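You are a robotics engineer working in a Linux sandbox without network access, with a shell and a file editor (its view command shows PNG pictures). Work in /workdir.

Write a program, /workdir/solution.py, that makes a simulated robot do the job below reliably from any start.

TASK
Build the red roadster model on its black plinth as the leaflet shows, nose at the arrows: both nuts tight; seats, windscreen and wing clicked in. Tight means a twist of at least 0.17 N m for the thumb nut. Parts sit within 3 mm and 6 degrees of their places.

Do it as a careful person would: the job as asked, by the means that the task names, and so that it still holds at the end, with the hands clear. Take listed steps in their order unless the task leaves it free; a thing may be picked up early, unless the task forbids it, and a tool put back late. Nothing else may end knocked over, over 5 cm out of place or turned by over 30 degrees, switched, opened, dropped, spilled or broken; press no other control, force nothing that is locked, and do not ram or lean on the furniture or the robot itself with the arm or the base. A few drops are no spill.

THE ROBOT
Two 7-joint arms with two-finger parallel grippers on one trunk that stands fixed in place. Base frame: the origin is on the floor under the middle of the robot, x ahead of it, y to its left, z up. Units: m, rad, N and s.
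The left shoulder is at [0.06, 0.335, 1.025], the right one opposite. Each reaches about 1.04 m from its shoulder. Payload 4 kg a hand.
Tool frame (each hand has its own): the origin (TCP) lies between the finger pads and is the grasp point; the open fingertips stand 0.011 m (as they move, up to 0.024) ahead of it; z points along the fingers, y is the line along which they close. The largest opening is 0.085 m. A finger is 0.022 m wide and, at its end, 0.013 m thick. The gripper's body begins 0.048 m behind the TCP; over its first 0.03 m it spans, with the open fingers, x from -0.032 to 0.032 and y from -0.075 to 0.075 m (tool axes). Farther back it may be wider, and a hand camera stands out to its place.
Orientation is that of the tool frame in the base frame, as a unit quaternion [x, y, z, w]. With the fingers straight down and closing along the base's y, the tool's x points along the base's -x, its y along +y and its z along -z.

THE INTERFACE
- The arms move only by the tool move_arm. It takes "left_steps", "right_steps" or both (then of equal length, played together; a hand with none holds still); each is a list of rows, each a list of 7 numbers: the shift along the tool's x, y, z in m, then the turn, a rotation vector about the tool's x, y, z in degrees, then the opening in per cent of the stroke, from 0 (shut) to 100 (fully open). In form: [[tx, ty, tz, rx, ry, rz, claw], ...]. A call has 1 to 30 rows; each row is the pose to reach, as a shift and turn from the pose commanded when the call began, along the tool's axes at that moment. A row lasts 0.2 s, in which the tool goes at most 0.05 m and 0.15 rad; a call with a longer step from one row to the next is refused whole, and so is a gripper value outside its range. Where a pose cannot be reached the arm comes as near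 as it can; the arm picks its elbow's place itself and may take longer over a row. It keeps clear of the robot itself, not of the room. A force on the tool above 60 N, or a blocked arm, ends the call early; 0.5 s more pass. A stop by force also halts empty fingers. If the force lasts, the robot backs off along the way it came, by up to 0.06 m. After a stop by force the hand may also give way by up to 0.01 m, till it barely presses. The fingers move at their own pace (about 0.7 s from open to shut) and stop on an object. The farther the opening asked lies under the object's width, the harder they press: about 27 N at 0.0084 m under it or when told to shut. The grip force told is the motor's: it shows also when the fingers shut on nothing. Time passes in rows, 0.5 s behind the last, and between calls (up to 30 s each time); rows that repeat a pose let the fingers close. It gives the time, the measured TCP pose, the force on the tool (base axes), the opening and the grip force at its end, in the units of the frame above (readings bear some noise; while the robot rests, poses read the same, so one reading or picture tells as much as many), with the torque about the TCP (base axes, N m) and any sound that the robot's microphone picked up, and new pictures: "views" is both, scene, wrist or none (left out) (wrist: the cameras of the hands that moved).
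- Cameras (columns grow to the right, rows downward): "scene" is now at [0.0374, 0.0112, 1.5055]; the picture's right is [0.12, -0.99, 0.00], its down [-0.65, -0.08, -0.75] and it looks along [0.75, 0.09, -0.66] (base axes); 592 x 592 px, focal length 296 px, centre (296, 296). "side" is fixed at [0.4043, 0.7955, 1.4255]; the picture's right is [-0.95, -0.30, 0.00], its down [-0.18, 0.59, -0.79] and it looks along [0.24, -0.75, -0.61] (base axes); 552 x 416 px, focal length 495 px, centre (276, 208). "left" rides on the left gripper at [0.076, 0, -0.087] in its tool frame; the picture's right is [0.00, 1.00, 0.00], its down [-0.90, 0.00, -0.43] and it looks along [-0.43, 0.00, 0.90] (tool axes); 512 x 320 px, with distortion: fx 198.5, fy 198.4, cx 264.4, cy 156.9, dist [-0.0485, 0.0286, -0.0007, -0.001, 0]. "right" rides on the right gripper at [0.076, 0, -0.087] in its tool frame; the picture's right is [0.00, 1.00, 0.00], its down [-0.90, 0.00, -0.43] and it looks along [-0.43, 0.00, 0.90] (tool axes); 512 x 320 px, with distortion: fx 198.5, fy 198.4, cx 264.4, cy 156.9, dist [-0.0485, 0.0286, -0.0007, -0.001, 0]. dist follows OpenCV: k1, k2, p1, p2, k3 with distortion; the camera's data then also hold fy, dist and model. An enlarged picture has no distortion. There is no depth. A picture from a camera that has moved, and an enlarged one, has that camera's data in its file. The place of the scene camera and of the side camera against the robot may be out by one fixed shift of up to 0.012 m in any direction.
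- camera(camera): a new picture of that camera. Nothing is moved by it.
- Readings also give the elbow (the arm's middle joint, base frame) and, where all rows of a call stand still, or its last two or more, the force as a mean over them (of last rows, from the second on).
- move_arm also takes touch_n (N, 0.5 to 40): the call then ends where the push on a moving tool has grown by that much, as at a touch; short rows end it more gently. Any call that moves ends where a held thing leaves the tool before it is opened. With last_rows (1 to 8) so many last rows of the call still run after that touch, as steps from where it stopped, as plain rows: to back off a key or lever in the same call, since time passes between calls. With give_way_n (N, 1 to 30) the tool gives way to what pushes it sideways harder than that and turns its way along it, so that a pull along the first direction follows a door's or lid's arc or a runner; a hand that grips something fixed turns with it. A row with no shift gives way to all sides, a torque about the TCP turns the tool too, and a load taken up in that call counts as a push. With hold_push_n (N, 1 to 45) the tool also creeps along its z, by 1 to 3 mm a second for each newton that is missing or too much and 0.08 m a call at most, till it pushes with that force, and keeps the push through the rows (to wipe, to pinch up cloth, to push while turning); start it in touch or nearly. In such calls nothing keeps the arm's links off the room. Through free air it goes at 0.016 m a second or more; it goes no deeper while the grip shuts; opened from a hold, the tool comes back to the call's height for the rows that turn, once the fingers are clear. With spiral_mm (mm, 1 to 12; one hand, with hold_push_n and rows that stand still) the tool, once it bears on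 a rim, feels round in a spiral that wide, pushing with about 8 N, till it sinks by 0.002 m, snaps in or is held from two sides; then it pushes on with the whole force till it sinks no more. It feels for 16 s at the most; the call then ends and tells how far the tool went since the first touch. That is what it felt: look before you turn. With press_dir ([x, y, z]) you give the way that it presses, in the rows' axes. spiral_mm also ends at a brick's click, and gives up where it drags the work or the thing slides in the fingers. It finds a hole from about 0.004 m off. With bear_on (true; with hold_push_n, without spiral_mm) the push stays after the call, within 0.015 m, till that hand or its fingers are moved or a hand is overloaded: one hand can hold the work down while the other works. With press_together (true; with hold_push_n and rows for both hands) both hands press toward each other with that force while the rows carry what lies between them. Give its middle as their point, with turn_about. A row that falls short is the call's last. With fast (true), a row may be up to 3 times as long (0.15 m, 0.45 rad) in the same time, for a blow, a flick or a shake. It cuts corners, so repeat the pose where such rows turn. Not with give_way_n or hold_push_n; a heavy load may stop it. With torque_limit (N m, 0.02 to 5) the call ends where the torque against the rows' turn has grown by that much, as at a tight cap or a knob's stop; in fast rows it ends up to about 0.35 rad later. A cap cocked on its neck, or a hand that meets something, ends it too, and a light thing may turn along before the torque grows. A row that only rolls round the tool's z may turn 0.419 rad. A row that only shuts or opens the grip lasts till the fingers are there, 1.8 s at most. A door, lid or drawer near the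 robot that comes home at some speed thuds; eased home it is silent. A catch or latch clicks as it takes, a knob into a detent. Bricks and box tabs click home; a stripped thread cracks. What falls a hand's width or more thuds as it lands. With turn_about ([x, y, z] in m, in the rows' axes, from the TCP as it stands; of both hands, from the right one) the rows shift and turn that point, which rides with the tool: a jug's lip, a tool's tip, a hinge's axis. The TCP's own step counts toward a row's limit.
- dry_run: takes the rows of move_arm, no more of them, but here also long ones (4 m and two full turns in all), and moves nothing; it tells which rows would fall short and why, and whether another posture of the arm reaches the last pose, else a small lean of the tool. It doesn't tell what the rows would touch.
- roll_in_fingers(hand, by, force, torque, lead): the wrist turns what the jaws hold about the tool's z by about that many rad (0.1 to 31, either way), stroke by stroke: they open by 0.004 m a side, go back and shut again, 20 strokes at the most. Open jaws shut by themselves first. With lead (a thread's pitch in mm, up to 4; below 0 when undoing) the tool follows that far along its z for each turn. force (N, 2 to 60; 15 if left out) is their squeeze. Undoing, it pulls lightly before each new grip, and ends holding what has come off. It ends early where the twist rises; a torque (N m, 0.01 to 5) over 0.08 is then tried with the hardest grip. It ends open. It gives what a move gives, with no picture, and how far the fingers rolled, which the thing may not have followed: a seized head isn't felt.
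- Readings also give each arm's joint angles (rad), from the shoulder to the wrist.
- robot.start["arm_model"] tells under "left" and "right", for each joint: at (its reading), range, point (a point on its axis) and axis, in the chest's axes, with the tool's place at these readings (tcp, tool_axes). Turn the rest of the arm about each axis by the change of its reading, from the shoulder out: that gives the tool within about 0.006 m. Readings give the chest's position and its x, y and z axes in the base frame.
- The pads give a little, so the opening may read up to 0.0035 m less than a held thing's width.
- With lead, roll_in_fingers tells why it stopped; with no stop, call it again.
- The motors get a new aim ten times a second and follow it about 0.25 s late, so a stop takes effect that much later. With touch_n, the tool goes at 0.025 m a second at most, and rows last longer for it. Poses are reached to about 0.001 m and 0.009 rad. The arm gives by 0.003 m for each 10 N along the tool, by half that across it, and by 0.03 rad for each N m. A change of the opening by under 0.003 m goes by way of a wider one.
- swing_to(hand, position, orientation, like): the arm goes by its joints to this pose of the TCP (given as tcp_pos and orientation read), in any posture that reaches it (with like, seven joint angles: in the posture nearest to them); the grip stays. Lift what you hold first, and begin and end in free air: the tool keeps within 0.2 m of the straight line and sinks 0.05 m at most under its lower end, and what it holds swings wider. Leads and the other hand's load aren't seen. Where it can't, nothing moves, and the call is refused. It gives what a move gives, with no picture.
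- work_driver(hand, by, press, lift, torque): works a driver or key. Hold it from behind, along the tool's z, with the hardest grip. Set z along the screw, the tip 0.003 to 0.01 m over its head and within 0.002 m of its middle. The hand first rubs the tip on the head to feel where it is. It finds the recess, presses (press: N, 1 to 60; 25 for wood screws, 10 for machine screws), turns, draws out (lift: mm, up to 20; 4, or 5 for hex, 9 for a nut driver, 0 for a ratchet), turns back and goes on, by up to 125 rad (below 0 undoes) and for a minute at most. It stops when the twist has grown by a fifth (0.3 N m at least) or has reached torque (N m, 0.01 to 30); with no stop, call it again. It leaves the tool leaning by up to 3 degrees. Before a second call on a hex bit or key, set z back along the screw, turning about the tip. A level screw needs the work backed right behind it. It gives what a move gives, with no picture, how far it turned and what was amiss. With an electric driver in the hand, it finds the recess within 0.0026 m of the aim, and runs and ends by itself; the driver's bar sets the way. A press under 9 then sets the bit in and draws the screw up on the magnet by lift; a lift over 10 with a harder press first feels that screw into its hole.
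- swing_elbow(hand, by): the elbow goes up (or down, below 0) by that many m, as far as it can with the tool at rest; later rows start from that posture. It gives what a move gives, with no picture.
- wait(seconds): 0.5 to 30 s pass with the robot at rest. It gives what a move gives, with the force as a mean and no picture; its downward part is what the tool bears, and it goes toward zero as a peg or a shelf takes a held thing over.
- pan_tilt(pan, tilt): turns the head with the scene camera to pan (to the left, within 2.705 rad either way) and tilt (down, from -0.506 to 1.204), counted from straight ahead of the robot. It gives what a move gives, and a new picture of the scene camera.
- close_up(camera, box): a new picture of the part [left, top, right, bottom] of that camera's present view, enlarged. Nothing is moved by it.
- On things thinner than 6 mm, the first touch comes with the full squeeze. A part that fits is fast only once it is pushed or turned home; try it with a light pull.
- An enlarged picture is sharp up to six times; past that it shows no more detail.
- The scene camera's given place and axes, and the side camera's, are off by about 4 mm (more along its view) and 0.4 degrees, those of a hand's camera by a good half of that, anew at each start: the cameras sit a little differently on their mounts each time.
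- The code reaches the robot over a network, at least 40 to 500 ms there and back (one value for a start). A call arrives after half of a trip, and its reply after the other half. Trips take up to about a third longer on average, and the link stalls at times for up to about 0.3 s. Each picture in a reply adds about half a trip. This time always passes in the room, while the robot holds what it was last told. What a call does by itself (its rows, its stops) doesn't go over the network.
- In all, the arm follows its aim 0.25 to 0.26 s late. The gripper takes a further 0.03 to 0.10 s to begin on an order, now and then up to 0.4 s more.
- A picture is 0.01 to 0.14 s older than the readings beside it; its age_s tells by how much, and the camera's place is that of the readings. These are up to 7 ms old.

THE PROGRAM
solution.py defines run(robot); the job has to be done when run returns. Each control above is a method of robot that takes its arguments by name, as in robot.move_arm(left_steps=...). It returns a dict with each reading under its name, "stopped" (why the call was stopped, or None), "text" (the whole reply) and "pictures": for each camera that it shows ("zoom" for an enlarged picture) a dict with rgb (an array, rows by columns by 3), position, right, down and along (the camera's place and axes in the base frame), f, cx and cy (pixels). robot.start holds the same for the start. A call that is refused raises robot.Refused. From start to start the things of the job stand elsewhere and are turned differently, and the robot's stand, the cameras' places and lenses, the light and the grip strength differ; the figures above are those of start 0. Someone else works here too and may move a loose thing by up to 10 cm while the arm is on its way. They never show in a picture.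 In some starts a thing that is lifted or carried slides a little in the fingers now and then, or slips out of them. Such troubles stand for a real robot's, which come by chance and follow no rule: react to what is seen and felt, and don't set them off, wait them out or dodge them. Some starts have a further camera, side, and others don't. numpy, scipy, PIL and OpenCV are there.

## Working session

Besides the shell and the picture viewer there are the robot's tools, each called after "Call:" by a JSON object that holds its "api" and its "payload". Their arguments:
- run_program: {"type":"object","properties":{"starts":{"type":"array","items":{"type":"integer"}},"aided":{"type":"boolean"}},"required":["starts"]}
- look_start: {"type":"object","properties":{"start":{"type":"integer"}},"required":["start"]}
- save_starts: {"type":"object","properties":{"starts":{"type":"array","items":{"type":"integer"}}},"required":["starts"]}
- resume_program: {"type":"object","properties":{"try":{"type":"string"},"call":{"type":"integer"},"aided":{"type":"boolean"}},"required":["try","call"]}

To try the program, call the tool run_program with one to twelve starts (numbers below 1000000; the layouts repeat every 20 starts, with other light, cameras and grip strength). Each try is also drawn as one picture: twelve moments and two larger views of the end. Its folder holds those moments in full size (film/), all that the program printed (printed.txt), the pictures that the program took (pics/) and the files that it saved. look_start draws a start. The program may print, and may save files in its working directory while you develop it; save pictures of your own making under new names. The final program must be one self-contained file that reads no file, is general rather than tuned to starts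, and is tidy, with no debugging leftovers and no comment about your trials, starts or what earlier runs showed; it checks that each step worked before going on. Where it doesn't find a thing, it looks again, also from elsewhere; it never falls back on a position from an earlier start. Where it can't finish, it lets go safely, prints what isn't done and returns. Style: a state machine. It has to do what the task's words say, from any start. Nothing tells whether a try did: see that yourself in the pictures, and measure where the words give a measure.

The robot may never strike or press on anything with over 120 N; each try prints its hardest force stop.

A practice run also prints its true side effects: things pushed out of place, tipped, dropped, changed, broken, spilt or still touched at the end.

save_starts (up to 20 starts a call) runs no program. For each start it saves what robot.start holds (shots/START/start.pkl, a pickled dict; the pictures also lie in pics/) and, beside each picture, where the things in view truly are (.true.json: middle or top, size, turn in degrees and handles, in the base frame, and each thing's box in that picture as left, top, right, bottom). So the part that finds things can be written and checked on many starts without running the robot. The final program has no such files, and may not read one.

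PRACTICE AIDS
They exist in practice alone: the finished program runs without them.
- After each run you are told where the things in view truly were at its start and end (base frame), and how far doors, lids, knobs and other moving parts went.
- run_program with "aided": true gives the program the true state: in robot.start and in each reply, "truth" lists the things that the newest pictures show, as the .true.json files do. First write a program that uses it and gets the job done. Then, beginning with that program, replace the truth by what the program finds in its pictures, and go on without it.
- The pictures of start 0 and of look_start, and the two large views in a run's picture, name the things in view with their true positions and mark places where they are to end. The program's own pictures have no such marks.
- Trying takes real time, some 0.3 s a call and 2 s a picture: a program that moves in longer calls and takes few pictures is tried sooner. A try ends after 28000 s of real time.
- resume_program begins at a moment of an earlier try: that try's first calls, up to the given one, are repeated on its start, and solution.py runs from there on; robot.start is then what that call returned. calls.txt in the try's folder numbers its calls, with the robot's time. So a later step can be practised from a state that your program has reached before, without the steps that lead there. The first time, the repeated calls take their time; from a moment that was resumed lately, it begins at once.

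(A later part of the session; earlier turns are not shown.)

```bash
cd /workdir && cat src/g_work.py src/h_eyes.py
```

```text
# ---------------------------------------------------------------------------------------------
# The workplace
# ---------------------------------------------------------------------------------------------

LOOKS_RIGHT = 0.5


@dataclass(eq=False)
class Grasp:
    """A way for an arm to take a part; `hold` is then the part's pose in the tool frame.

    `likeness` turns the part, as it is known, into the one of its like poses that this counts
    from. `margin` is the room left round the hand, and a shallow grasp must feel for the floor.
    """
    arm: Arm
    grip: Grip
    hold: np.ndarray
    cost: float = 0.0
    cant: float = 0.0
    margin: float = 0.3
    shallow: bool = False
    likeness: np.ndarray = field(default_factory=shift)

    @property
    def entry(self):
        """The tool's pose on the part as the fingers close."""
        pivot = shift(z=fingertip(self.grip.width) - 12)
        return self.likeness @ inverse(self.hold) @ pivot @ turn(x=self.cant) @ inverse(pivot)

    @property
    def opening(self):
        return min(self.grip.width + self.grip.play * (1 + abs(self.cant) / 22), FULLY_OPEN)


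def cheapest(grasps):
    return sorted(grasps, key=lambda grasp: grasp.cost)


class Workplace:
    """What is known of the things on the board, and of the room that they leave."""

    def __init__(self, robot):
        self.link = Link(robot)
        self.arms, self.head = [Arm(self.link, name) for name in ("left", "right")], Head(self.link)
        self.plinth, self.parts = roadster()
        self.stands, self.outline = {}, None

    @property
    def board(self):
        """The height of the board."""
        return (self.plinth.pose @ inverse(self.plinth.kind.rest))[2, 3]

    def other(self, arm):
        return self.arms[arm is self.arms[0]]

    def things(self, *but):
        """The shapes and poses of all known things, but for some parts or kinds' stands."""
        known = [(part.shape, part.pose) for part in (self.plinth, *self.parts)
                 if part.known and part not in but]
        return known + [(kind.stand, pose) for kind, pose in self.stands.items() if kind not in but]

    def ceiling(self):
        """The height of the highest thing that no hand holds."""
        held = [part for part in self.parts if part.base in self.arms]
        return max(carry(pose, shape.hull)[:, 2].max() for shape, pose in self.things(*held))

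    def spots(self):
        """Points all over the board, and how much room there is round each."""
        corner, sides = self.outline[0], self.outline[[1, 3]] - self.outline[0]
        runs = np.array(list(itertools.product(np.linspace(0.02, 0.98, 45), repeat=2)))
        spots = corner + runs @ sides
        inward = ((0.5 - abs(runs - 0.5)) * np.linalg.norm(sides, axis=1)).min(axis=1)
        gaps = [shape.gap(carry(inverse(pose), spots + 10 * UP)) for shape, pose in self.things()]
        return spots, np.min([inward, *gaps], axis=0)

    def floor(self, part):
        """The height of the board, or of the table where a part has fallen on that."""
        beside = cv2.pointPolygonTest(self.outline[:, :2].astype(np.float32), part.centre[:2], True)
        return carry(part.pose, part.shape.hull)[:, 2].min() if beside < -15 else self.board

    def room(self, tool, opening, things, floor=None):
        """How far a hand at some pose is from the floor and from some things."""
        least = np.inf
        for shape, margin in ((fingers_shape(round(opening)), 0), (palm_shape(), 4)):
            gaps = [clearance(shape, tool, *thing) for thing in things]
            gaps.append(carry(tool, shape.hull)[:, 2].min() - (floor or self.board))
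            least = min(least, min(gaps) - margin)
        return least

    def way_free(self, tool, opening, things, floor=None, margin=0.3):
        """Whether a hand can come to a pose along its fingers."""
        return all(self.room(tool @ shift(z=-back), opening, things, floor) > margin + back / 15
                   for back in (0, 4, 8, 14, 22, 32))

    def stand_off(self, arm, tool):
        """The nearest pose behind a tool's from which the open hand can look on."""
        poses = [tool @ shift(z=-back) for back in (55, 70, 85, 100)]
        things = self.things() + self.other(arm).hand()
        return next((pose for pose in poses if self.room(pose, FULLY_OPEN, things) > 3), poses[-1])

    def travel(self, arm, goal):
        """Goes up, across above everything, and down to a goal."""
        load = [carry(part.offset, part.shape.hull) for part in self.parts if part.base is arm]
        points = np.vstack([fingers_shape(round(arm.opening)).hull, palm_shape().hull, *load])
        hanging = min((points @ pose[2, :3]).min() for pose in arm.path([goal], 40))
        level = self.ceiling() + 18 - hanging
        above = [shift(z=max(level - pose[2, 3], 0)) @ pose for pose in (arm.order, goal)]
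        arm.move(*above, goal, pace=25 if load else 40, rest=2)

    def park(self, arm):
        """Takes an arm to the side, out of the way of the other and of the head's view."""
        goal = tool_pose(arm.shoulder + (400, arm.side * 130, 0), (0, 0, 0), -arm.side * 80)
        if apart(arm.pose, goal)[0] > 20:
            arm.move(shift(z=max(goal[2, 3] - 75 - arm.pose[2, 3], 0)) @ arm.order, goal)

    def let_go(self, arm):
        """Opens a hand a little, draws it back along its fingers, and then opens it wide."""
        arm.load = 0.0
        arm.set_fingers(max(arm.opening + 5.5, arm.aim))
        clear = self.stand_off(arm, arm.order)
        if arm.move(arm.order @ shift(z=-35), pace=5, touch_n=8):
            raise Setback("the fingers catch on something")
        arm.move(clear)
        arm.set_fingers(FULLY_OPEN)

    def put_down(self, part):
        """Sets what a hand holds down where the board is barest."""
        arm, (spots, room) = part.base, self.spots()
        self.park(self.other(arm))
        low = np.vstack([carry(part.pose, part.shape.hull),
                         *(carry(pose, shape.hull) for shape, pose in arm.hand())])[:, 2].min()
        goals = (shift(*(spot - (*part.centre[:2], low))) @ arm.order
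                 for spot in spots[np.argsort(abs(spots[:, 1] - arm.shoulder[1]) / 12 - room)])
        goal = next(filter(arm.reaches, goals), None)
        if goal is None:
            raise Setback("there is nowhere to put it down")
        self.travel(arm, shift(z=60) @ goal)
        arm.move(shift(z=-5) @ goal, pace=4, touch_n=4)
        part.forget()
        self.let_go(arm)


class Planner:
    """Finds grasps for which there is room, both where a part lies and at its seat."""

    def __init__(self, work):
        self.work = work

    def fitting_grasps(self, part):
        """The ways to hold a part in which an arm reaches its seat, with room or without."""
        rolls = (0,) if part.thread else (0, 5, 10, 15, 20, 26, 35, 45, 55)
        for (rank, grip), roll, flip, likeness, arm in itertools.product(
                enumerate(part.kind.grips), {*rolls, *(-roll for roll in rolls)}, (0, 180),
                part.kind.likenesses, self.work.arms):
            raised = -11 * np.sin(np.radians(abs(roll))) * grip.tool(0, 0)[:3, 2]
            tool = likeness @ shift(*raised) @ grip.tool(roll, flip)
            if arm.reaches(part.target @ tool):
                cost = 0.3 * rank + abs(roll) / 25 + 2 * arm.strain(part.target @ tool)
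                yield Grasp(arm, grip, inverse(tool), cost)

    def spare_grasps(self, part):
        """The ways to pick up a part, however it lies, with room or without."""
        floor = self.work.floor(part)
        for grip, roll, flip, likeness in itertools.product(
                part.kind.spares + part.kind.grips, range(0, 360, 15), (0, 180),
                part.kind.likenesses):
            lean = np.linalg.norm(attitude(part.pose @ likeness @ grip.tool(roll, flip))[0])
            for deeper, arm in itertools.product((8, 4, 1, -1.5) * int(lean < 50), self.work.arms):
                tool = likeness @ grip.tool(roll, flip, deeper)
                gap = self.work.room(part.pose @ tool, grip.width, [], floor)
                if (deeper > 3 or gap < 3.5) and arm.reaches(part.pose @ tool):
                    cost = lean / 30 - deeper / 8 + arm.strain(part.pose @ tool)
                    yield Grasp(arm, grip, inverse(tool), cost, shallow=deeper < 3)

    def can_pick(self, part, grasp, allowance=0.0):
        work, tool, floor = self.work, part.pose @ grasp.entry, self.work.floor(part)
        margin = grasp.margin - allowance
        return (work.room(tool, grasp.grip.width, work.things(part), floor) > margin - 0.3
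                and work.way_free(tool, grasp.opening, work.things(), floor, margin))

    def can_seat(self, part, grasp, margin=0.3):
        tool = part.target @ inverse(grasp.hold)
        return grasp.arm.reaches(tool) and self.work.way_free(
            tool, grasp.grip.width + 6, self.work.things(part), margin=margin)

    def can_meet(self, part, first, second, margin=1.5):
        """Whether the second hand can come to a part and the first go, without their touching."""
        aloft = shift(z=self.work.board + 1000)
        giver, taker = aloft @ inverse(first.hold), aloft @ second.entry
        for tool, opening, still, width in ((taker, second.opening, giver, first.grip.width),
                                            (giver, first.grip.width + 6, taker, second.grip.width)):
            hand = [(fingers_shape(round(width)), still), (palm_shape(), still)]
            if not self.work.way_free(tool, opening, hand, margin=margin):
                return False
        return self.work.way_free(taker, second.opening, [(part.shape, aloft)], margin=margin - 1.5)

    def best_grasp(self, part):
        """One hand is best; two are better than one that must brush past something."""
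        return (self.direct_grasp(part, 0.3) or self.direct_grasp(part, -0.7)
                or self.first_of_two(part) or self.direct_grasp(part, -2.0))

    def direct_grasp(self, part, margin):
        """The easiest grasp by which one hand takes a part from where it lies to its seat."""
        choices = []
        for grasp, likeness in itertools.product(self.fitting_grasps(part), part.kind.likenesses):
            arm, grip = grasp.arm, grasp.grip
            turned = part.kind.turns == 2 and (part.pose @ likeness)[:3, 0] @ part.target[:3, 0] < 0
            for cant in {*grip.cants, *(-cant for cant in grip.cants)}:
                choice = replace(grasp, cant=cant, likeness=likeness, margin=margin)
                pick = part.pose @ choice.entry
                if pick[2, 2] < -0.45 and arm.reaches(pick):
                    choice.cost += (abs(cant) / 5 + 3 * turned + arm.strain(pick)
                                    + abs(pick[1, 3] - arm.shoulder[1]) / 1000)
                    narrow = replace(choice, grip=replace(grip, play=5.0), cost=choice.cost + 2)
                    choices += [choice, narrow] if grip.play > 6 else [choice]
        return next((grasp for grasp in cheapest(choices)
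                     if self.can_pick(part, grasp) and self.can_seat(part, grasp)), None)

    def relay(self, part, firsts):
        """Of some grasps, the first that the other hand can relieve; how, and at what pose."""
        seconds = [replace(grasp, likeness=likeness)
                   for grasp in cheapest(self.fitting_grasps(part)) if self.can_seat(part, grasp)
                   for likeness in part.kind.likenesses]
        for first in itertools.islice(firsts, 60):
            for second in seconds:
                if second.arm is not first.arm and self.can_meet(part, first, second):
                    meeting = self.meeting(first, second)
                    if meeting is not None:
                        return first, second, meeting
        return None

    def first_of_two(self, part):
        """A grasp that picks a part up for the other hand to take it over."""
        firsts = (grasp for grasp in cheapest(self.spare_grasps(part)) if self.can_pick(part, grasp))
        relay = self.relay(part, firsts)
        return relay and relay[0]

    def meeting(self, first, second):
        """The pose of a part at which two hands, each from its own side, hold it most easily."""
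        work, choices = self.work, []
        tools = {first.arm: inverse(first.hold), second.arm: second.entry}
        left, right = (carry(tools[arm], (0, 0, -WRIST_TO_TCP)) for arm in work.arms)
        level = turn(*bend(left - right, Y)) @ shift(*-second.entry[:3, 3])
        ahead = np.mean([arm.shoulder for arm in work.arms], axis=0) + (560, 0, 0)
        for aside, swing, roll in itertools.product((170, -170, 0), (0, 30, -30), range(0, 360, 15)):
            spot = shift(ahead[0], ahead[1] + aside, work.ceiling() + 110)
            pose = spot @ turn(z=swing) @ turn(y=roll) @ level
            hands = [(arm, pose @ tool) for arm, tool in tools.items()]
            if all(tool[2, 2] < 0.1 and arm.reaches(tool) for arm, tool in hands):
                choices.append((sum(arm.strain(tool) + tool[2, 2] for arm, tool in hands), pose))
        return min(choices, key=lambda choice: choice[0])[1] if choices else None


# ---------------------------------------------------------------------------------------------
# Looking
# ---------------------------------------------------------------------------------------------

def overhead_vantages(arm, point):
    """Poses from which an arm's camera looks steeply down on a point."""
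    for twist, tilt in itertools.product(range(-120, 121, 20), range(-40, 41, 10)):
        yaw = heading(point - arm.shoulder) + twist
        yield arm.vantage(point, yaw, tilt, 250, yaw)


def side_vantages(arm, point):
    """Poses from which an arm's camera looks across at a point, from that arm's side."""
    for swing, tilt, distance in itertools.product(range(-60, 61, 15), (62, 48), (310, 345, 380)):
        bearing = arm.side * 90 + swing
        tools = [arm.vantage(point, bearing, tilt, distance, bearing + way * skew, -way * 0.65)
                 for way in (1, -1) for skew in (90, 60)]
        yield from sorted(filter(arm.reaches, tools), key=arm.strain)[:1]


def mean_score(bodies):
    return sum(body.score * body.count for body in bodies) / (sum(body.count for body in bodies) + 1)


class Surveyor:
    """Takes the cameras where they see well, and keeps what is known of the things up to date."""

    def __init__(self, work):
        self.work = work

    def view(self, camera, points, detail):
        """A view of some points that knows what may stand in its way."""
        view = camera.look(points, detail)
        view.screens = self.work.things()
        for arm in self.work.arms:
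            view.screens += arm.hand()[:1 if arm.camera is camera else 2]
        return view

    def look(self, camera, part, margin, *also):
        """A view of where a part is expected, and also of some other poses of it."""
        corners = [carry(pose, part.shape.around(margin)) for pose in (part.pose, *also)]
        return self.view(camera, np.vstack(corners), 2.6 if part.shape.size.max() < 200 else 1.9)

    def look_over(self, camera, low, high, detail):
        """A view of the space between two corners, with its colours sorted out."""
        view = self.view(camera, list(itertools.product(*zip(low, high))), detail)
        spots, room = self.work.spots()
        view.colours = colours(view, spots[room > 12])
        return view

    def find_plinth(self):
        """Turns the head about until it sees the plinth; the arrows tell where the nose goes."""
        plinth, head = self.work.plinth, self.work.head
        for tilt, pan in itertools.product((45, 25), (0, 40, -40)):
            for guess in dark_slabs(head.turn_to(pan, tilt), *plinth.shape.size[:2]):
                views, fits = [head.camera.look(carry(guess, plinth.shape.around(30)), 1.7)], []
                for pose in (guess, guess @ turn(z=180)):
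                    for reach in (10, 4, 2):
                        fit = fit_near(plinth.shape, views, pose, (9, 9, 9, 0, 0, 2), pose, reach)
                        pose = fit.pose
                    fits.append(fit)
                best = max(fits, key=lambda fit: fit.worth)
                if best.worth > LOOKS_RIGHT:
                    return plinth.put(best.pose)
        raise Setback("the plinth is nowhere to be seen")

    def calibrate_hands(self):
        """Looks at the plinth from several sides with each hand, to learn how its camera sits."""
        work, plinth, views = self.work, self.work.plinth, []
        mounts, fit = [arm.camera.mount for arm in work.arms], Body(plinth.shape, plinth.pose)
        for arm in work.arms:
            work.park(work.other(arm))
            ends = sorted(carry(plinth.pose, [(80, 0, 0), (-80, 0, 0)]),
                          key=lambda end: np.linalg.norm(end - arm.shoulder))
            for end, twist, tilt in ((0, -100, 32), (1, -30, -15), (0, 40, 8), (1, 110, 32)):
                yaw = heading(ends[end] - arm.shoulder) + arm.side * twist
                poses = (arm.vantage(ends[end], yaw, less, 255, yaw) for less in range(tilt, -60, -4))
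                pose = next(filter(arm.reaches, poses), None)
                if pose is None:
                    continue
                work.travel(arm, pose)
                corners = carry(plinth.pose, plinth.shape.around(12 if views else 30))
                views.append(self.view(arm.camera, corners, 1.7))
                if len(views) == 1:
                    fit = fit_around(plinth.shape, views, plinth.pose, (5, 5, 5, 0, 0, 2),
                                     plinth.pose, (26, 26, 16, 0, 0, 2))
                else:
                    slack = Slack(10, 10, 10, 0, 0, 2)
                    fit = Body(plinth.shape, plinth.pose, (slack, plinth.pose))
                    for reach in (7, 2):
                        align([fit], views, [slack, *mounts], reach)
                plinth.put(fit.pose)
        if fit.worth < LOOKS_RIGHT:
            raise Setback("the hands' cameras don't make out the plinth")

    def calibrate_head(self):
        """Sets the head's camera by the plinth as the hands saw it, and finds the board."""
        work, plinth, camera = self.work, self.work.plinth, self.work.head.camera
        view = self.look(camera, plinth, 30)
        found = fit_around(plinth.shape, [view], plinth.pose, (9, 9, 9, 0, 0, 1), plinth.pose,
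                           (26, 26, 0, 0, 0, 0))
        camera.mount.x = as_step(inverse(view.start) @ plinth.pose @ inverse(found.pose) @ view.pose)
        for reach in (4, 2):
            align([Body(plinth.shape, plinth.pose)], [view], [camera.mount], reach)
        surroundings = carry(plinth.pose, plinth.shape.around((400, 400, 0)))
        work.outline = board_outline(camera.look(surroundings, 0.8), plinth)

    def take_stock(self):
        """Checks with the head that the loose parts lie as known, and looks for the missing."""
        work = self.work
        for arm in work.arms:
            work.park(arm)
        low, high = work.outline.min(axis=0), work.outline.max(axis=0)
        view = self.look_over(work.head.camera, low - (30, 30, 0), high + (30, 30, 60), 1.6)
        for part in work.parts:
            if part.known and not part.fitted:
                fit = self.measure_lying(part, [view], 3)
                if fit.count > 60 and fit.score < (0.3 if part.kind.stand else LOOKS_RIGHT):
                    part.forget()
        while True:
            missing = [part for part in work.parts if not part.known]
            kinds = dict.fromkeys(part.kind for part in missing)
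            view.screens = work.things(*kinds)
            for kind, fit in find_upright(kinds, view, low, high):
                part = next((part for part in missing if part.kind is kind and not part.known), None)
                if part and not crowded(fit.shape, fit.pose, view, 3):
                    part.put(fit.pose @ kind.rest)
                    if kind.stand:
                        work.stands.setdefault(kind, fit.pose)
                    view.screens.append((fit.shape, fit.pose))
            if not any(part.known for part in missing):
                return

    def likely_places(self, part):
        """Where a missing part may lie: as the head finds it, as last seen, or at an odd blot."""
        work = self.work
        self.take_stock()
        places = [part.centre] if part.known else []
        places += [] if part.last_seen is None else [part.last_seen]
        part.forget()
        yield from places
        for arm in work.arms:
            work.park(arm)
        low, high = work.outline.min(axis=0) - (60, 400, 0), work.outline.max(axis=0) + (40, 400, 0)
        view = self.look_over(work.head.camera, low, high, 1.0)
        shape = part.shape if part.kind in work.stands else part.kind.laid_out
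        odd = grown(unexplained(view, shape, 1.0), 4).astype(np.uint8)
        _, _, sizes, middles = cv2.connectedComponentsWithStats(odd)
        shares = sizes[:, 2:4].max(axis=1) / part.shape.size.max()
        odd = view.on_level(middles[(shares > 0.5) & (shares < 2.2)], work.board + 10)
        odd = odd[np.all((odd >= low)[:, :2] & (odd <= high)[:, :2], axis=1)]
        origin = places[-1] if places else work.plinth.centre
        yield from odd[np.argsort(np.linalg.norm(odd - origin, axis=1))[:5]]

    def look_for(self, part, place):
        """Looks round a place from two sides, and tells whether the part is there."""
        work, views, eye = self.work, [], None
        point = np.r_[place[:2], work.board + 20]
        arm = min(work.arms, key=lambda arm: np.linalg.norm(point - arm.shoulder))
        low, high = point - (70, 70, 30), point + (70, 70, 70)
        rim = np.array([0.5, 0.5, 0]) * part.shape.size.max()
        work.park(work.other(arm))
        while len(views) < 2 and self.step_aside(arm, point, eye):
            views.append(self.look_over(arm.camera, low - rim, high + rim, 2.2))
            eye = arm.camera.pose[:3, 3]
        if not views:
            return False
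        fit = self.measure_seated(part, views, part.target)
        if fit.worth < 0.65:
            fit = max(fit, find_anyhow(part.kind, views, low, high), key=lambda fit: fit.worth)
        if fit.worth > LOOKS_RIGHT:
            part.put(part.kind.righted(fit.pose))
            part.seen = fit.seen
        return part.known

    def step_aside(self, arm, point, eye):
        """Takes a camera to where it sees a point well apart from another eye, if there is room."""
        def gain(place):
            spread = 0 if eye is None else np.linalg.norm(bend(place - point, eye - point))
            hidden = any(shape.hides(carry(inverse(at), [point]), carry(inverse(at), place))
                         for shape, at in self.work.things())
            return min(spread / 45, 1) - hidden - np.linalg.norm(bend(place - point, UP)) / 200

        return self.take_best(arm, overhead_vantages(arm, point), gain)

    def witness(self, arm, part, pose, eye, *vantages):
        """Takes a camera to where it adds most to what another eye tells of a part at a pose."""
        screens = self.work.things(part) + self.work.other(arm).hand()
        point = carry(pose, part.shape.centre)
        known = part.shape.information(pose, eye, screens[:-1]) + 0.2 * np.eye(6)

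        def gain(place):
            return np.linalg.slogdet(known + part.shape.information(pose, place, screens))[1] / 2

        return self.take_best(arm, [tool for some in vantages for tool in some(arm, point)], gain)

    def take_best(self, arm, tools, gain):
        """Goes to that pose, of those clear of everything, where the camera's place gains most."""
        work, choices = self.work, []
        points = np.vstack([fingers_shape(FULLY_OPEN).hull, palm_shape().skin])
        for tool in filter(arm.reaches, tools):
            hand = carry(tool, points)
            gaps = (shape.gap(carry(inverse(at), hand)).min() for shape, at in work.other(arm).hand())
            if hand[:, 2].min() > work.board + 75 and all(gap > 65 for gap in gaps):
                choices.append((arm.strain(tool) / 2 - gain((tool @ arm.camera.eye)[:3, 3]), tool))
        for _, tool in sorted(choices, key=lambda choice: choice[0]):
            if work.room(tool, FULLY_OPEN, work.things()) > 5:
                work.travel(arm, tool)
                return True
        return False

    def measure_lying(self, part, views, leeway, swing=0):
        """Fits a part within some mm of where it is expected, or swung round from there."""
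        pivot = shift(*part.centre) @ turn(z=heading(part.pose[:3, 0]))
        pose = pivot @ turn(z=swing) @ inverse(pivot) @ part.pose
        yaw = 0 if part.thread else min(np.degrees(2 * leeway / part.shape.size.max()), 20)
        lean = 6 if part.kind.stand else 0
        return fit_around(part.shape, views, pose, (3, 3, 0.4, 0.4, 0.4 + lean / 2, yaw), pivot,
                          (leeway, leeway, 0, 0, lean, yaw))

    def locate(self, part, views):
        """Measures a part where it lies, and those of its neighbours that show as well."""
        swings = (0, 180) if part.kind.turns == 1 else (0,)
        fit = max((self.measure_lying(part, views, 12, swing) for swing in swings),
                  key=lambda fit: fit.worth)
        if fit.worth < LOOKS_RIGHT:
            part.forget()
            raise Setback("it isn't where it was")
        part.put(fit.pose)
        for other in self.work.parts:
            if other.known and other.base is None and other is not part:
                pivot = shift(*other.centre)
                fit = fit_near(other.shape, views, other.pose, (1, 1, 0.1, 0, 0, 0.5), pivot)
                if fit.count > 150 and fit.score > 0.65:
                    other.put(fit.pose)

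    def measure_held(self, part, views):
        """Fits a part that may have slid or turned in the fingers."""
        arm = part.base
        pivot = arm.pose @ shift(z=fingertip(arm.opening) - 8)
        fit = fit_around(part.shape, views, part.pose, (3, 0.5, 3, 0.8, 4, 0.8), pivot,
                         (15, 0, 15, 0, 14, 0))
        if fit.worth < LOOKS_RIGHT - 0.05:
            raise Setback("it can't be made out in the fingers")
        return fit

    def measure_seated(self, part, views, pose):
        """Fits a part that should rest on the car in about some pose."""
        return fit_around(part.shape, views, pose, (2, 2, 3, 2, 2, 2),
                          pose @ shift(*part.shape.centre), (3, 3, 8, 0, 0, 0))

    def measure_car(self, part, views, fit):
        """Fits the car and, against it, a part that is on its way there."""
        plinth = self.work.plinth
        bodies = self.fit_car(views, part, fit)
        if mean_score(bodies.values()) < 0.4:
            shifted = fit_around(plinth.shape, views, plinth.pose, (3, 3, 0.3, 0, 0, 1),
                                 plinth.pose, (25, 25, 0, 0, 0, 4))
            if shifted.worth > LOOKS_RIGHT:
                plinth.put(shifted.pose)
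            bodies = self.fit_car(views, part, fit)
        if mean_score(bodies.values()) < 0.3:
            raise Setback("the car isn't where it was")
        for each, body in bodies.items():
            each.put(body.pose, each.host)
        part.put(fit.pose, part.base)
        part.seen = fit.seen
        return bodies

    def fit_car(self, views, part=None, *fits):
        """Fits the plinth and all that is on it but for some part, along with some other fits."""
        bodies, slacks = {}, [slack for fit in fits for slack, _ in fit.joints]
        for each in (self.work.plinth, *self.work.parts):
            if each.host is None:
                slack, start, joints = Slack(1, 1, 0.3, 0.03, 0.03, 0.3), each.pose, []
            elif each.fitted and each is not part and each.host in bodies:
                slack = Slack(0.3, 0.3, 0.3, 0.15, 0.15, 0.3)
                start, joints = bodies[each.host].start @ each.seat, bodies[each.host].joints
            else:
                continue
            bodies[each] = Body(each.shape, start, (slack, start), *joints)
            slacks.append(slack)
        for view in views:
            slacks.append(Slack(0.35, 0.35, 0.35, 0, 0, 0))
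            view.joints.append((slacks[-1], shift()))
        align([*fits, *bodies.values()], views, slacks, 2.0)
        return bodies

    def look_round_car(self):
        """Looks at the whole car with each hand in turn, and names the parts that aren't there."""
        work, views, eye = self.work, [], None
        corners = carry(work.plinth.pose @ shift(z=25), work.plinth.shape.around((0, 0, 30)))
        for arm in work.arms:
            work.park(work.other(arm))
            if self.step_aside(arm, work.plinth.centre + 100 * UP, eye):
                views.append(self.view(arm.camera, corners, 2.2))
                eye = arm.camera.pose[:3, 3]
        return [part for part, body in self.fit_car(views).items()
                if part.host and body.count > 100 and body.score < 0.2]
```

```bash
cd /workdir && cat src/i_job.py dev/log.py dev/tail.py dev/plan2.py dev/build.py; cat /tmp/t6.py
```

```text
# ---------------------------------------------------------------------------------------------
# The job
# ---------------------------------------------------------------------------------------------

NUT_TORQUE = 0.25
MOST_SETBACKS = 8
SEATED_WITHIN = 2.8

State = enum.Enum("State", "SURVEY CHOOSE SEARCH APPROACH PICK BRING PASS_ON INSERT CLICK RELEASE "
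                           "CHECK SCREW REFASTEN INSPECT RECOVER GIVE_UP DONE")


class Job:
    """The state machine. Each state is a method that checks its step and names the next state."""

    def __init__(self, robot):
        self.work = Workplace(robot)
        self.plan, self.eyes = Planner(self.work), Surveyor(self.work)
        self.part, self.grasp, self.setbacks = self.work.plinth, None, collections.Counter()
        self.doubts = []

    def run(self):
        state = State.SURVEY
        while state is not State.DONE:
            try:
                state = getattr(self, state.name.lower())()
            except Setback as setback:
                print(f"{self.part.name}: {setback}")
                self.setbacks[self.part] += 1
                if self.setbacks[self.part] > MOST_SETBACKS + 3:
                    break
                tired = self.setbacks[self.part] > MOST_SETBACKS
                state = State.GIVE_UP if tired else State.RECOVER
        undone = [part.name for part in self.work.parts if not part.fitted] + self.doubts
        print("Not done: " + ", ".join(undone) if undone else "The roadster is built.")

    def survey(self):
        """Finds the plinth, sets the cameras by it, and finds the parts."""
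        for arm in self.work.arms:
            self.work.park(arm)
        self.eyes.find_plinth()
        self.eyes.calibrate_hands()
        for arm in self.work.arms:
            self.work.park(arm)
        self.eyes.calibrate_head()
        self.eyes.take_stock()
        return State.CHOOSE

    def choose(self):
        """Takes the next part of the leaflet, and plans how to get it to its seat."""
        undone = [part for part in self.work.parts if not part.fitted]
        if self.work.link.catches < len(self.fastened()):
            return State.REFASTEN
        if not undone:
            return State.INSPECT
        part = self.part = undone[0]
        if not part.known:
            return State.SEARCH
        if self.at_home():
            part.put(part.pose, part.host)
            return State.CHOOSE
        if part.on_stud:
            return State.SCREW
        self.grasp = self.plan.best_grasp(part)
        if self.grasp is None:
            part.forget()
            raise Setback("there is no room for the fingers")
        return State.APPROACH

    def search(self):
        if any(self.eyes.look_for(self.part, place) for place in self.eyes.likely_places(self.part)):
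            return State.CHOOSE
        raise Setback("it is nowhere to be seen")

    def approach(self):
        """Brings the open hand near the part, and measures it from there."""
        work, part, grasp, arm = self.work, self.part, self.grasp, self.grasp.arm
        work.park(work.other(arm))
        stand_off, before, views = work.stand_off(arm, part.pose @ grasp.entry), part.pose, []
        eye = (stand_off @ arm.camera.eye)[:3, 3]
        if part.kind.stand and self.eyes.witness(arm, part, part.pose, eye, overhead_vantages):
            views.append(self.eyes.look(arm.camera, part, 25))
        work.travel(arm, stand_off)
        self.eyes.locate(part, views + [self.eyes.look(arm.camera, part, 25)])
        if apart(before, part.pose)[1] > 30 or not self.plan.can_pick(part, grasp, 0.9):
            raise Setback("it lies otherwise than planned")
        return State.PICK

    def pick(self):
        """Closes the fingers on the part, and lifts it or takes it from the other hand."""
        work, part, grasp, arm = self.work, self.part, self.grasp, self.grasp.arm
        giver, goal, width = part.base, part.pose @ grasp.entry, grasp.grip.width
        arm.aim = grasp.opening
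        arm.move(goal @ shift(z=(inverse(goal) @ arm.order)[2, 3]), rest=4)
        if not arm.move(goal, pace=5, touch_n=6) and apart(arm.pose, goal)[0] > 1.5:
            arm.move(goal, rest=2, touch_n=6)
        if apart(arm.pose, goal)[0] > 3:
            raise Setback("the fingers don't get to it")
        if grasp.shallow:
            arm.move(shift(z=-4) @ arm.order, pace=0.5, touch_n=3)
        arm.set_fingers(0)
        if not max(width - 3, width / 2) < arm.opening < width + 4:
            raise Setback("the fingers don't hold it")
        arm.load = width
        part.put(arm.pose @ grasp.hold, arm)
        if giver:
            work.let_go(giver)
        else:
            self.lift()
        return State.BRING

    def bring(self):
        """Carries the part over its seat, and measures it against the car with both cameras."""
        work, part, arm = self.work, self.part, self.part.base
        if not self.can_seat():
            return State.PASS_ON
        work.park(work.other(arm))
        heights = np.arange(part.depth + 12, 120, 3)
        height = next((height for height in heights if all(
            clearance(part.shape, part.target @ shift(*part.berth, height), *thing) >= 10
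            for thing in work.things(part))), heights[-1])
        work.travel(arm, self.over_seat(*part.berth, height + 4))
        self.eyes.witness(work.other(arm), part, part.pose, arm.camera.pose[:3, 3], side_vantages)
        self.measure_in_hand()
        return State.INSERT if self.can_seat() else State.PASS_ON

    def pass_on(self):
        """Holds the part out to the other hand, which can grip it as its seat needs."""
        work, part, giver = self.work, self.part, self.part.base
        taker = work.other(giver)
        work.park(taker)
        relay = self.plan.relay(part, [self.held()])
        if relay is None:
            work.put_down(part)
            raise Setback("the other hand can't take it over")
        _, grasp, meeting = relay
        work.travel(giver, meeting @ inverse(part.offset))
        self.eyes.witness(taker, part, part.pose, giver.camera.pose[:3, 3], side_vantages)
        views = [self.eyes.look(arm.camera, part, 25) for arm in work.arms]
        work.park(taker)
        work.travel(taker, part.pose @ grasp.entry @ shift(z=-130))
        taker.move(work.stand_off(taker, part.pose @ grasp.entry), rest=2)
        views.append(self.eyes.look(taker.camera, part, 25))
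        part.put(self.eyes.measure_held(part, views).pose, giver)
        if not self.plan.can_meet(part, self.held(), grasp, 0.3):
            raise Setback("it is held otherwise than planned")
        self.grasp = grasp
        return State.PICK

    def insert(self):
        """Lowers the part into its seat by touch, and feels round if it lands on a rim."""
        part, arm = self.part, self.part.base
        arm.move(self.over_seat(*part.berth, part.height))
        arm.move(self.over_seat(*part.berth, part.depth + 3),
                 self.over_seat(*part.bias, part.depth + 2.5), pace=4, touch_n=5)
        if not self.sink():
            arm.press(-UP, 12, rows=2, spiral_mm=3)
            self.sink()
        return State.CLICK if part.clicks else State.RELEASE

    def click(self):
        """Presses harder until the catch is heard to take, or holds against a light pull."""
        arm = self.part.base
        for force in (13, 18):
            if not self.clicked():
                arm.press(-UP, force)
        if not self.clicked():
            if self.part.height > 1.5 or not arm.move(shift(z=3) @ arm.pose, pace=0.5, touch_n=2.5):
                raise Setback("it doesn't click in")
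            self.work.link.catches = len(self.fastened()) + 1
        return State.RELEASE

    def release(self):
        """Makes sure that the part is in its seat, and lets go of it."""
        part, arm = self.part, self.part.base
        if not part.clicks:
            self.measure_in_hand()
            if part.off_seat(part.thread) > SEATED_WITHIN:
                raise Setback("it hasn't gone into its seat")
        part.put(part.pose)
        self.work.let_go(arm)
        return State.CHECK

    def check(self):
        """Looks whether the part has stayed in its seat."""
        part = self.part
        views = [self.eyes.look(arm.camera, part, 20) for arm in self.work.arms]
        fit = self.eyes.measure_seated(part, views, part.pose)
        if fit.worth < LOOKS_RIGHT - 0.05:
            part.forget()
            raise Setback("it isn't seen in its seat")
        self.eyes.measure_car(part, views, fit)
        if part.on_stud and not part.tight:
            return State.SCREW
        if not self.at_home():
            part.tight = False
            raise Setback("it isn't in its seat")
        return State.CHOOSE

    def screw(self):
        """Runs a nut down its stud until the wrist feels the torque."""
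        work, part, arm = self.work, self.part, self.grasp.arm
        grip, rolled = part.kind.grips[0], 0.0
        goal = part.target @ shift(z=part.height) @ grip.tool(0, 0, -1.0)
        goal = tool_pose(goal[:3, 3], attitude(goal)[0], attitude(arm.order)[1])
        arm.aim = grip.width + grip.play
        work.travel(arm, goal @ shift(z=-30))
        if arm.move(goal, pace=5, touch_n=6):
            raise Setback("the fingers don't get round it")
        while not part.tight and rolled < 2 * np.pi * (part.thread + 2.5):
            reply = work.link.call("roll_in_fingers", hand=arm.name, by=25, force=15,
                                   torque=NUT_TORQUE, lead=1.0)
            arm.recount()
            rolled += max(reply["fingers rolled"], 3)
            part.tight = "rose to the torque" in reply["text"]
        part.put(part.target @ shift(z=max(part.height + arm.pose[2, 3] - goal[2, 3], 0)))
        work.let_go(arm)
        if not part.tight:
            raise Setback("it doesn't get tight")
        return State.CHECK

    def refasten(self):
        """Presses with the fingertips on each part that has a catch, until the loose one clicks."""
        work, fastened = self.work, self.fastened()
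        for part in reversed(fastened):
            if work.link.catches < len(fastened):
                grasp = cheapest(self.plan.fitting_grasps(part))[0]
                arm, goal = grasp.arm, part.pose @ grasp.entry
                work.park(work.other(arm))
                arm.aim = 0.0
                work.travel(arm, goal @ shift(z=-42))
                arm.move(goal, pace=2, touch_n=7)
                work.let_go(arm)
        if work.link.catches < len(fastened):
            work.link.catches = len(fastened)
            self.doubts.append("a catch that was heard to come loose")
        return State.CHOOSE

    def inspect(self):
        """Looks whether all is still on the car, and takes the hands away."""
        for part in self.eyes.look_round_car():
            self.part = part
            part.forget()
            raise Setback("it is no longer on the car")
        for arm in self.work.arms:
            self.work.park(arm)
        return State.DONE

    def recover(self):
        """Gets the hands clear, and goes on from what is still held or known."""
        work, part = self.work, self.part
        if part is work.plinth:
            return State.SURVEY
        for arm in work.arms:
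            if arm.aim < FULLY_OPEN and not (part.base is arm and arm.holding):
                if part.base in (arm, None):
                    part.forget()
                work.let_go(arm)
        if part.base in work.arms and part.clicks and self.clicked():
            return State.RELEASE
        if part.base in work.arms:
            self.lift()
            if self.setbacks[part] % 4:
                return State.BRING
            work.put_down(part)
        return State.CHOOSE

    def give_up(self):
        if self.part.base in self.work.arms and self.part.base.holding:
            self.lift()
            self.work.put_down(self.part)
        for arm in self.work.arms:
            if arm.aim < FULLY_OPEN:
                self.work.let_go(arm)
            self.work.park(arm)
        return State.DONE

    def held(self):
        """The grasp as it is now."""
        arm = self.part.base
        return Grasp(arm, replace(self.grasp.grip, width=arm.opening), self.part.offset)

    def can_seat(self):
        return self.plan.can_seat(self.part, self.held(), margin=-1.5)

    def over_seat(self, x, y, z):
        """The tool's pose that takes the held part to some place over its seat."""
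        return self.part.target @ shift(x, y, z) @ inverse(self.part.offset)

    def measure_in_hand(self):
        part = self.part
        views = [self.eyes.look(arm.camera, part, 20, part.target) for arm in self.work.arms]
        self.eyes.measure_car(part, views, self.eyes.measure_held(part, views))

    def lift(self):
        """Draws the held part gently off whatever it rests on."""
        part, arm = self.part, self.part.base
        way = part.pose[:3, 2] if part.pose[2, 2] > 0.98 else UP
        seated = np.linalg.norm((part.pose - part.target)[:2, 3]) < 8
        rise = max(25, seated * (part.depth + 5 - part.height))
        if arm.move(shift(*rise * way) @ arm.order, pace=4, touch_n=20):
            raise Setback("it is caught on something")

    def sink(self):
        """Lowers the held part as long as it gives way, and tells whether it has got home."""
        part, arm, before = self.part, self.part.base, np.inf
        while part.thread + 0.7 < part.height < before - 0.5:
            before = part.height
            arm.move(self.over_seat(*part.bias, -2.5), pace=1 if part.depth < 20 else 1.5, touch_n=5)
        if part.height > part.depth + 2:
            raise Setback("it lands on something above its seat")
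        if not part.thread and not self.clicked():
            arm.press(-UP, 8)
        return part.height < part.thread + 1.5

    def fastened(self):
        return [part for part in self.work.parts if part.clicks and part.fitted]

    def clicked(self):
        """Whether one more catch holds than those of the parts already fitted."""
        return self.work.link.catches > len(self.fastened())

    def at_home(self):
        """Whether the part in hand or in mind is in its seat, and fast there if it should be."""
        part = self.part
        if part.clicks:
            return self.clicked() and part.off_seat() < 2 * SEATED_WITHIN
        return part.off_seat() < SEATED_WITHIN and (part.tight or not part.thread)


def run(robot):
    Job(robot).run()
# ---- development only: logging
import pickle, time, sys, os
np.set_printoptions(precision=2, suppress=True, linewidth=200)
DEV = dict(n=0, calls=0, tag='', t0=time.time())
def overlay(view, items, name):
    im = np.ascontiguousarray(np.clip(view.rgb, 0, 255).astype(np.uint8))
    for k, (shape, pose) in enumerate(items):
        e = view.edges(shape, pose)
        if not len(e.index): continue
        for p, r in zip(view.project(carry(pose, e.points)), e.rim):
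            cv2.circle(im, tuple(int(round(a * 16)) for a in p), 8, ((0, 255, 0) if r else (0, 200, 255)) if k == 0 else (255, 0, 255), -1, cv2.LINE_AA, 4)
    cv2.imwrite(name + '.jpg', im[..., ::-1])
def shape_name(s):
    for k, v in DEV.get('shapes', {}).items():
        if v is s: return k
    return 'palm' if s is palm_shape() else float(2 * np.abs(s.solids[0].points[:, 1]).min())
def dump_view(view, name, **extra):
    pickle.dump(dict(png=cv2.imencode('.png', np.clip(view.rgb, 0, 255).astype(np.uint8))[1], given=view.start, mount=step(view.joints[0][0].x),
                     f=view.f, centre=view.centre, screens=[(shape_name(s), p) for s, p in view.screens], **extra), open(name + '.pkl', 'wb'))
_call = Link.call
def _logged(self, control, **k):
    r = _call(self, control, **k); DEV['calls'] += 1; DEV['time'] = r.get('time_s', 0)
    if control not in ('close_up', 'camera', 'pan_tilt'):
        side = k.get('hand') or ('left' if 'left_steps' in k else 'right')
        odd = [l for l in r['text'].splitlines() if not l.startswith(('left_', 'right_', 'chest', 'head', 'time_s', 'left joints', 'right joints'))]
        odd = [l.replace("the force on the tool changed by as much as was asked; the commanded pose now lies on the row's line, as far along as the tool got", 'TOUCH') for l in odd]
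        opts = ' '.join('%s=%s' % (a, b) for a, b in k.items() if not a.endswith('_steps') and a not in ('hand', 'press_dir'))
        F = np.array(r[side + '_contact_force']); job = DEV.get('job'); h = ''
        if job and job.part.base in job.work.arms and abs(job.part.height) < 30 and job.part.off_seat(job.part.height) < 10: h = 'gap %s' % as_step(inverse(job.part.target) @ job.part.pose)
        loud = odd or opts or np.linalg.norm(F) > 2.5
        print('   %s#%d %s %s' % (' ' if loud else '.', DEV['calls'], side[0], opts), (1000 * np.array(r[side + '_tcp_pos'])).round(1), 'F', F, 'M', r[side + '_moment'], 'open %.1f' % (1000 * r[side + '_opening']), h, *odd)
    return r
Link.call = _logged
def note(views, body, prior, pivot, others=(), **extra):
    DEV['n'] += 1; name = 'f%03d_%s' % (DEV['n'], DEV['tag'].replace(' ', '_'))
    for k, v in enumerate(views):
        if v.rgb.shape[1] > 1300 and getattr(v, 'dumped', None): continue
        overlay(v, [(body.shape, body.pose), *others], name + '_%d' % k)
        if not getattr(v, 'dumped', None): dump_view(v, name + '_%d' % k, pose=body.pose, prior=prior, pivot=pivot, shape=shape_name(body.shape), **extra); v.dumped = name
    print('  %s %s %.2f/%d moved' % (name, shape_name(body.shape), body.score, body.count), as_step(inverse(pivot) @ body.pose @ inverse(prior) @ pivot))
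_around = fit_around
def fit_around(shape, views, pose, spread, pivot, leeway):
    f = _around(shape, views, pose, spread, pivot, leeway)
    if leeway[0] != 3 or leeway[2] or f.score < 0.65: note(views, f, pose, pivot, spread=spread, leeway=leeway)
    return f
_anyhow = find_anyhow
def find_anyhow(kind, views, low, high):
    f = _anyhow(kind, views, low, high); note(views, f, shift(), shift(), low=low, high=high, anyhow=True); return f
_car = Surveyor.measure_car
def _measure_car(self, part, views, body):
    before, prior = self.work.plinth.pose, body.pose; bodies = _car(self, part, views, body)
    note(views, body, prior, prior, [(b.shape, b.pose) for b in bodies.values()])
    print('    car moved', as_step(inverse(before) @ self.work.plinth.pose)[:3], 'vs target', as_step(inverse(part.target) @ body.pose), 'off %.1f' % part.off_seat(part.height if part.base else 0),
          'low', ['%s %.2f/%d' % (p.name, b.score, b.count) for p, b in bodies.items() if b.count > 40 and b.score < 0.55])
    return bodies
Surveyor.measure_car = _measure_car
_stock = Surveyor.take_stock
def _take_stock(self):
    before = {p: p.pose for p in self.work.parts if p.known}; _stock(self)
    print('  stock: missing', [p.name for p in self.work.parts if not p.known], 'changed', [(p.name, p.centre.round().tolist(), round(heading(p.pose[:3, 0]))) for p in self.work.parts if p.known and before and not p.fitted and (p not in before or apart(before[p], p.pose)[0] > 3)])
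Surveyor.take_stock = _take_stock
def _state(name):
    method = getattr(Job, name)
    def logged(self):
        DEV['job'] = self; w = self.work
        if 'shapes' not in DEV:
            DEV['shapes'] = {p.kind.name: p.shape for p in (w.plinth, *w.parts)}
            DEV['shapes'].update({p.kind.name + ' stand': p.kind.stand for p in w.parts if p.kind.stand})
        if name != 'choose': print(' >', name, '#%d' % DEV['calls'], '%.0fs' % DEV.get('time', 0), '%.0fs real' % (time.time() - DEV['t0']))
        DEV['tag'] = self.part.name + '_' + name
        try: nxt = method(self)
        except Setback as e: DEV.setdefault('setbacks', []).append('%s/%s: %s' % (self.part.name, name, str(e)[:60])); raise
        if name == 'choose':
            print('==', self.part.name, '->', nxt.name, '%.0fs real' % (time.time() - DEV['t0']))
            if nxt is State.APPROACH:
                g = self.grasp; print('   grasp', g.arm.name, 'cost %.2f' % g.cost, g.grip.at, 'play', g.grip.play, 'cant', g.cant, 'lean', attitude(self.part.pose @ g.entry)[0].round(), attitude(self.part.target @ inverse(g.hold))[0].round())
        if name == 'survey': print('   plinth', as_step(w.plinth.pose), [a.camera.mount.x for a in w.arms])
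        return nxt
    setattr(Job, name, logged)
for _s in State:
    if _s is not State.DONE: _state(_s.name.lower())
_run = run
def run(robot):
    import contextlib, traceback
    with open('log.txt', 'w', buffering=1) as f, contextlib.redirect_stdout(f):
        try: _run(robot)
        except Exception: traceback.print_exc(file=f)
    print(''.join(open('log.txt').readlines()[-1:])[-200:], DEV.get('setbacks', [])[:6], '%.0fs real' % (time.time() - DEV['t0']))
import sys,time; sys.path.insert(0,'/workdir/dev')
from off import *
def at(x,y,z): return shift(x,y,z)@turn(z=90)
KNOWN = {'floor pan': (743.4, 39.7), 'front wheel set': (606.5, 393.3), 'rear wheel set': (766.5, 393.3), 'dashboard': (732.9, -172.65),
         'centre console': (629, -210.7), 'left seat': (559, -185.4), 'right seat': (559, -253.4), 'bonnet': (563.5, 292.66),
         'rear deck': (656.65, 288.8), 'front nut': (618, -320.8), 'rear nut': (556, -320.8), 'left flank': (882.55, 208.5),
         'right flank': (792.1, -127.5), 'windscreen': (732.9, -238.7), 'wing': (733, -315.65), 'roll hoop': (746.3, 289.5)}
class Fake: start=pickle.load(open('/workdir/shots/0/start.pkl','rb'))
def world(upto=0):
    job=Job(Fake); w=job.work; w.plinth.put(at(597.47,39.34,759.55)); w.outline=np.array([(512,439,748),(512,-359,748),(865,-359,748),(865,439,748.)])
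    for k,p in enumerate(w.parts):
        spot=at(*KNOWN[p.name],748); p.put(spot@p.kind.rest)
        if p.kind.stand: w.stands[p.kind]=spot
        if k<upto: p.put(p.target,p.host)
    return job,w
if __name__=='__main__':
    job,w=world()
    for p in w.parts:
        t0=time.time(); g=job.plan.best_grasp(p); job.part,job.grasp=p,g
        hs=np.arange(p.depth+12,120,3); h=next(h for h in hs if all(clearance(p.shape,p.target@shift(*p.berth,h),*t)>=10 for t in w.things(p)))
        print(p.name,g.arm.name,'%.2f'%g.cost,g.grip.at,g.grip.play,g.cant,attitude(p.pose@g.entry)[0].round(),'stand-off %.0f'%apart(w.stand_off(g.arm,p.pose@g.entry),p.pose@g.entry)[0],'hover',h,'%.1fs'%(time.time()-t0))
        p.put(p.target,p.host)
"""python3 dev/build.py [tail files...]: concatenates src/* (and dev tails) into solution.py"""
import sys,glob,re
def source():
    s=''
    for f in sorted(glob.glob('/workdir/src/[a-z]_*')):
        t=open(f).read()
        if f.endswith('.tpl'): t=t.replace('$','')
        s+=t
    return s
if __name__=='__main__':
    s=source()
    for f in sys.argv[1:]: s+='\n\n'+open('/workdir/dev/'+f).read()
    compile(s,'solution.py','exec'); open('/workdir/solution.py','w').write(s); print(len(s.splitlines()),'lines')
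import sys; sys.path.insert(0,'/workdir/dev')
from plan2 import *
for k in range(16):
    job,w=world(k); p=w.parts[k]; g=job.plan.direct_grasp(p); arm=w.other(g.arm); hold=g.arm
    tool=p.target@shift(*p.berth,p.depth+16 if k not in (11,12) else 64)@inverse(g.hold)
    w.link.readings[hold.name+'_tcp_pos']=tool[:3,3]/1000; w.link.readings[hold.name+'_orientation']=Rotation.from_matrix(tool[:3,:3]).as_quat(); w.link.readings[hold.name+'_opening']=g.grip.width/1000
    p.put(tool@g.hold,hold); got=[]
    def tff(arm,choices):
        ok=[]
        for c,pose in sorted(choices,key=lambda c:c[0]):
            hand = carry(pose, np.vstack([fingers_shape(FULLY_OPEN).hull, palm_shape().skin]))
            gaps = [shape.gap(carry(inverse(at), hand)).min() for shape, at in w.other(arm).hand()]
            ok.append((hand[:,2].min()-w.board>75, min(gaps)>70, w.room(pose,85,w.things())>5,round(min(gaps))))
        print(p.name,hold.name,'cam x',tool[:3,0].round(1),len(choices),'free',sum(all(o[:3]) for o in ok), [o[3] for o in ok] if k in (11,12) else '',[int(o[0]) for o in ok] if k in (11,12) else '')
    job.eyes.take_first_free=tff; job.eyes.witness(arm,p)
```

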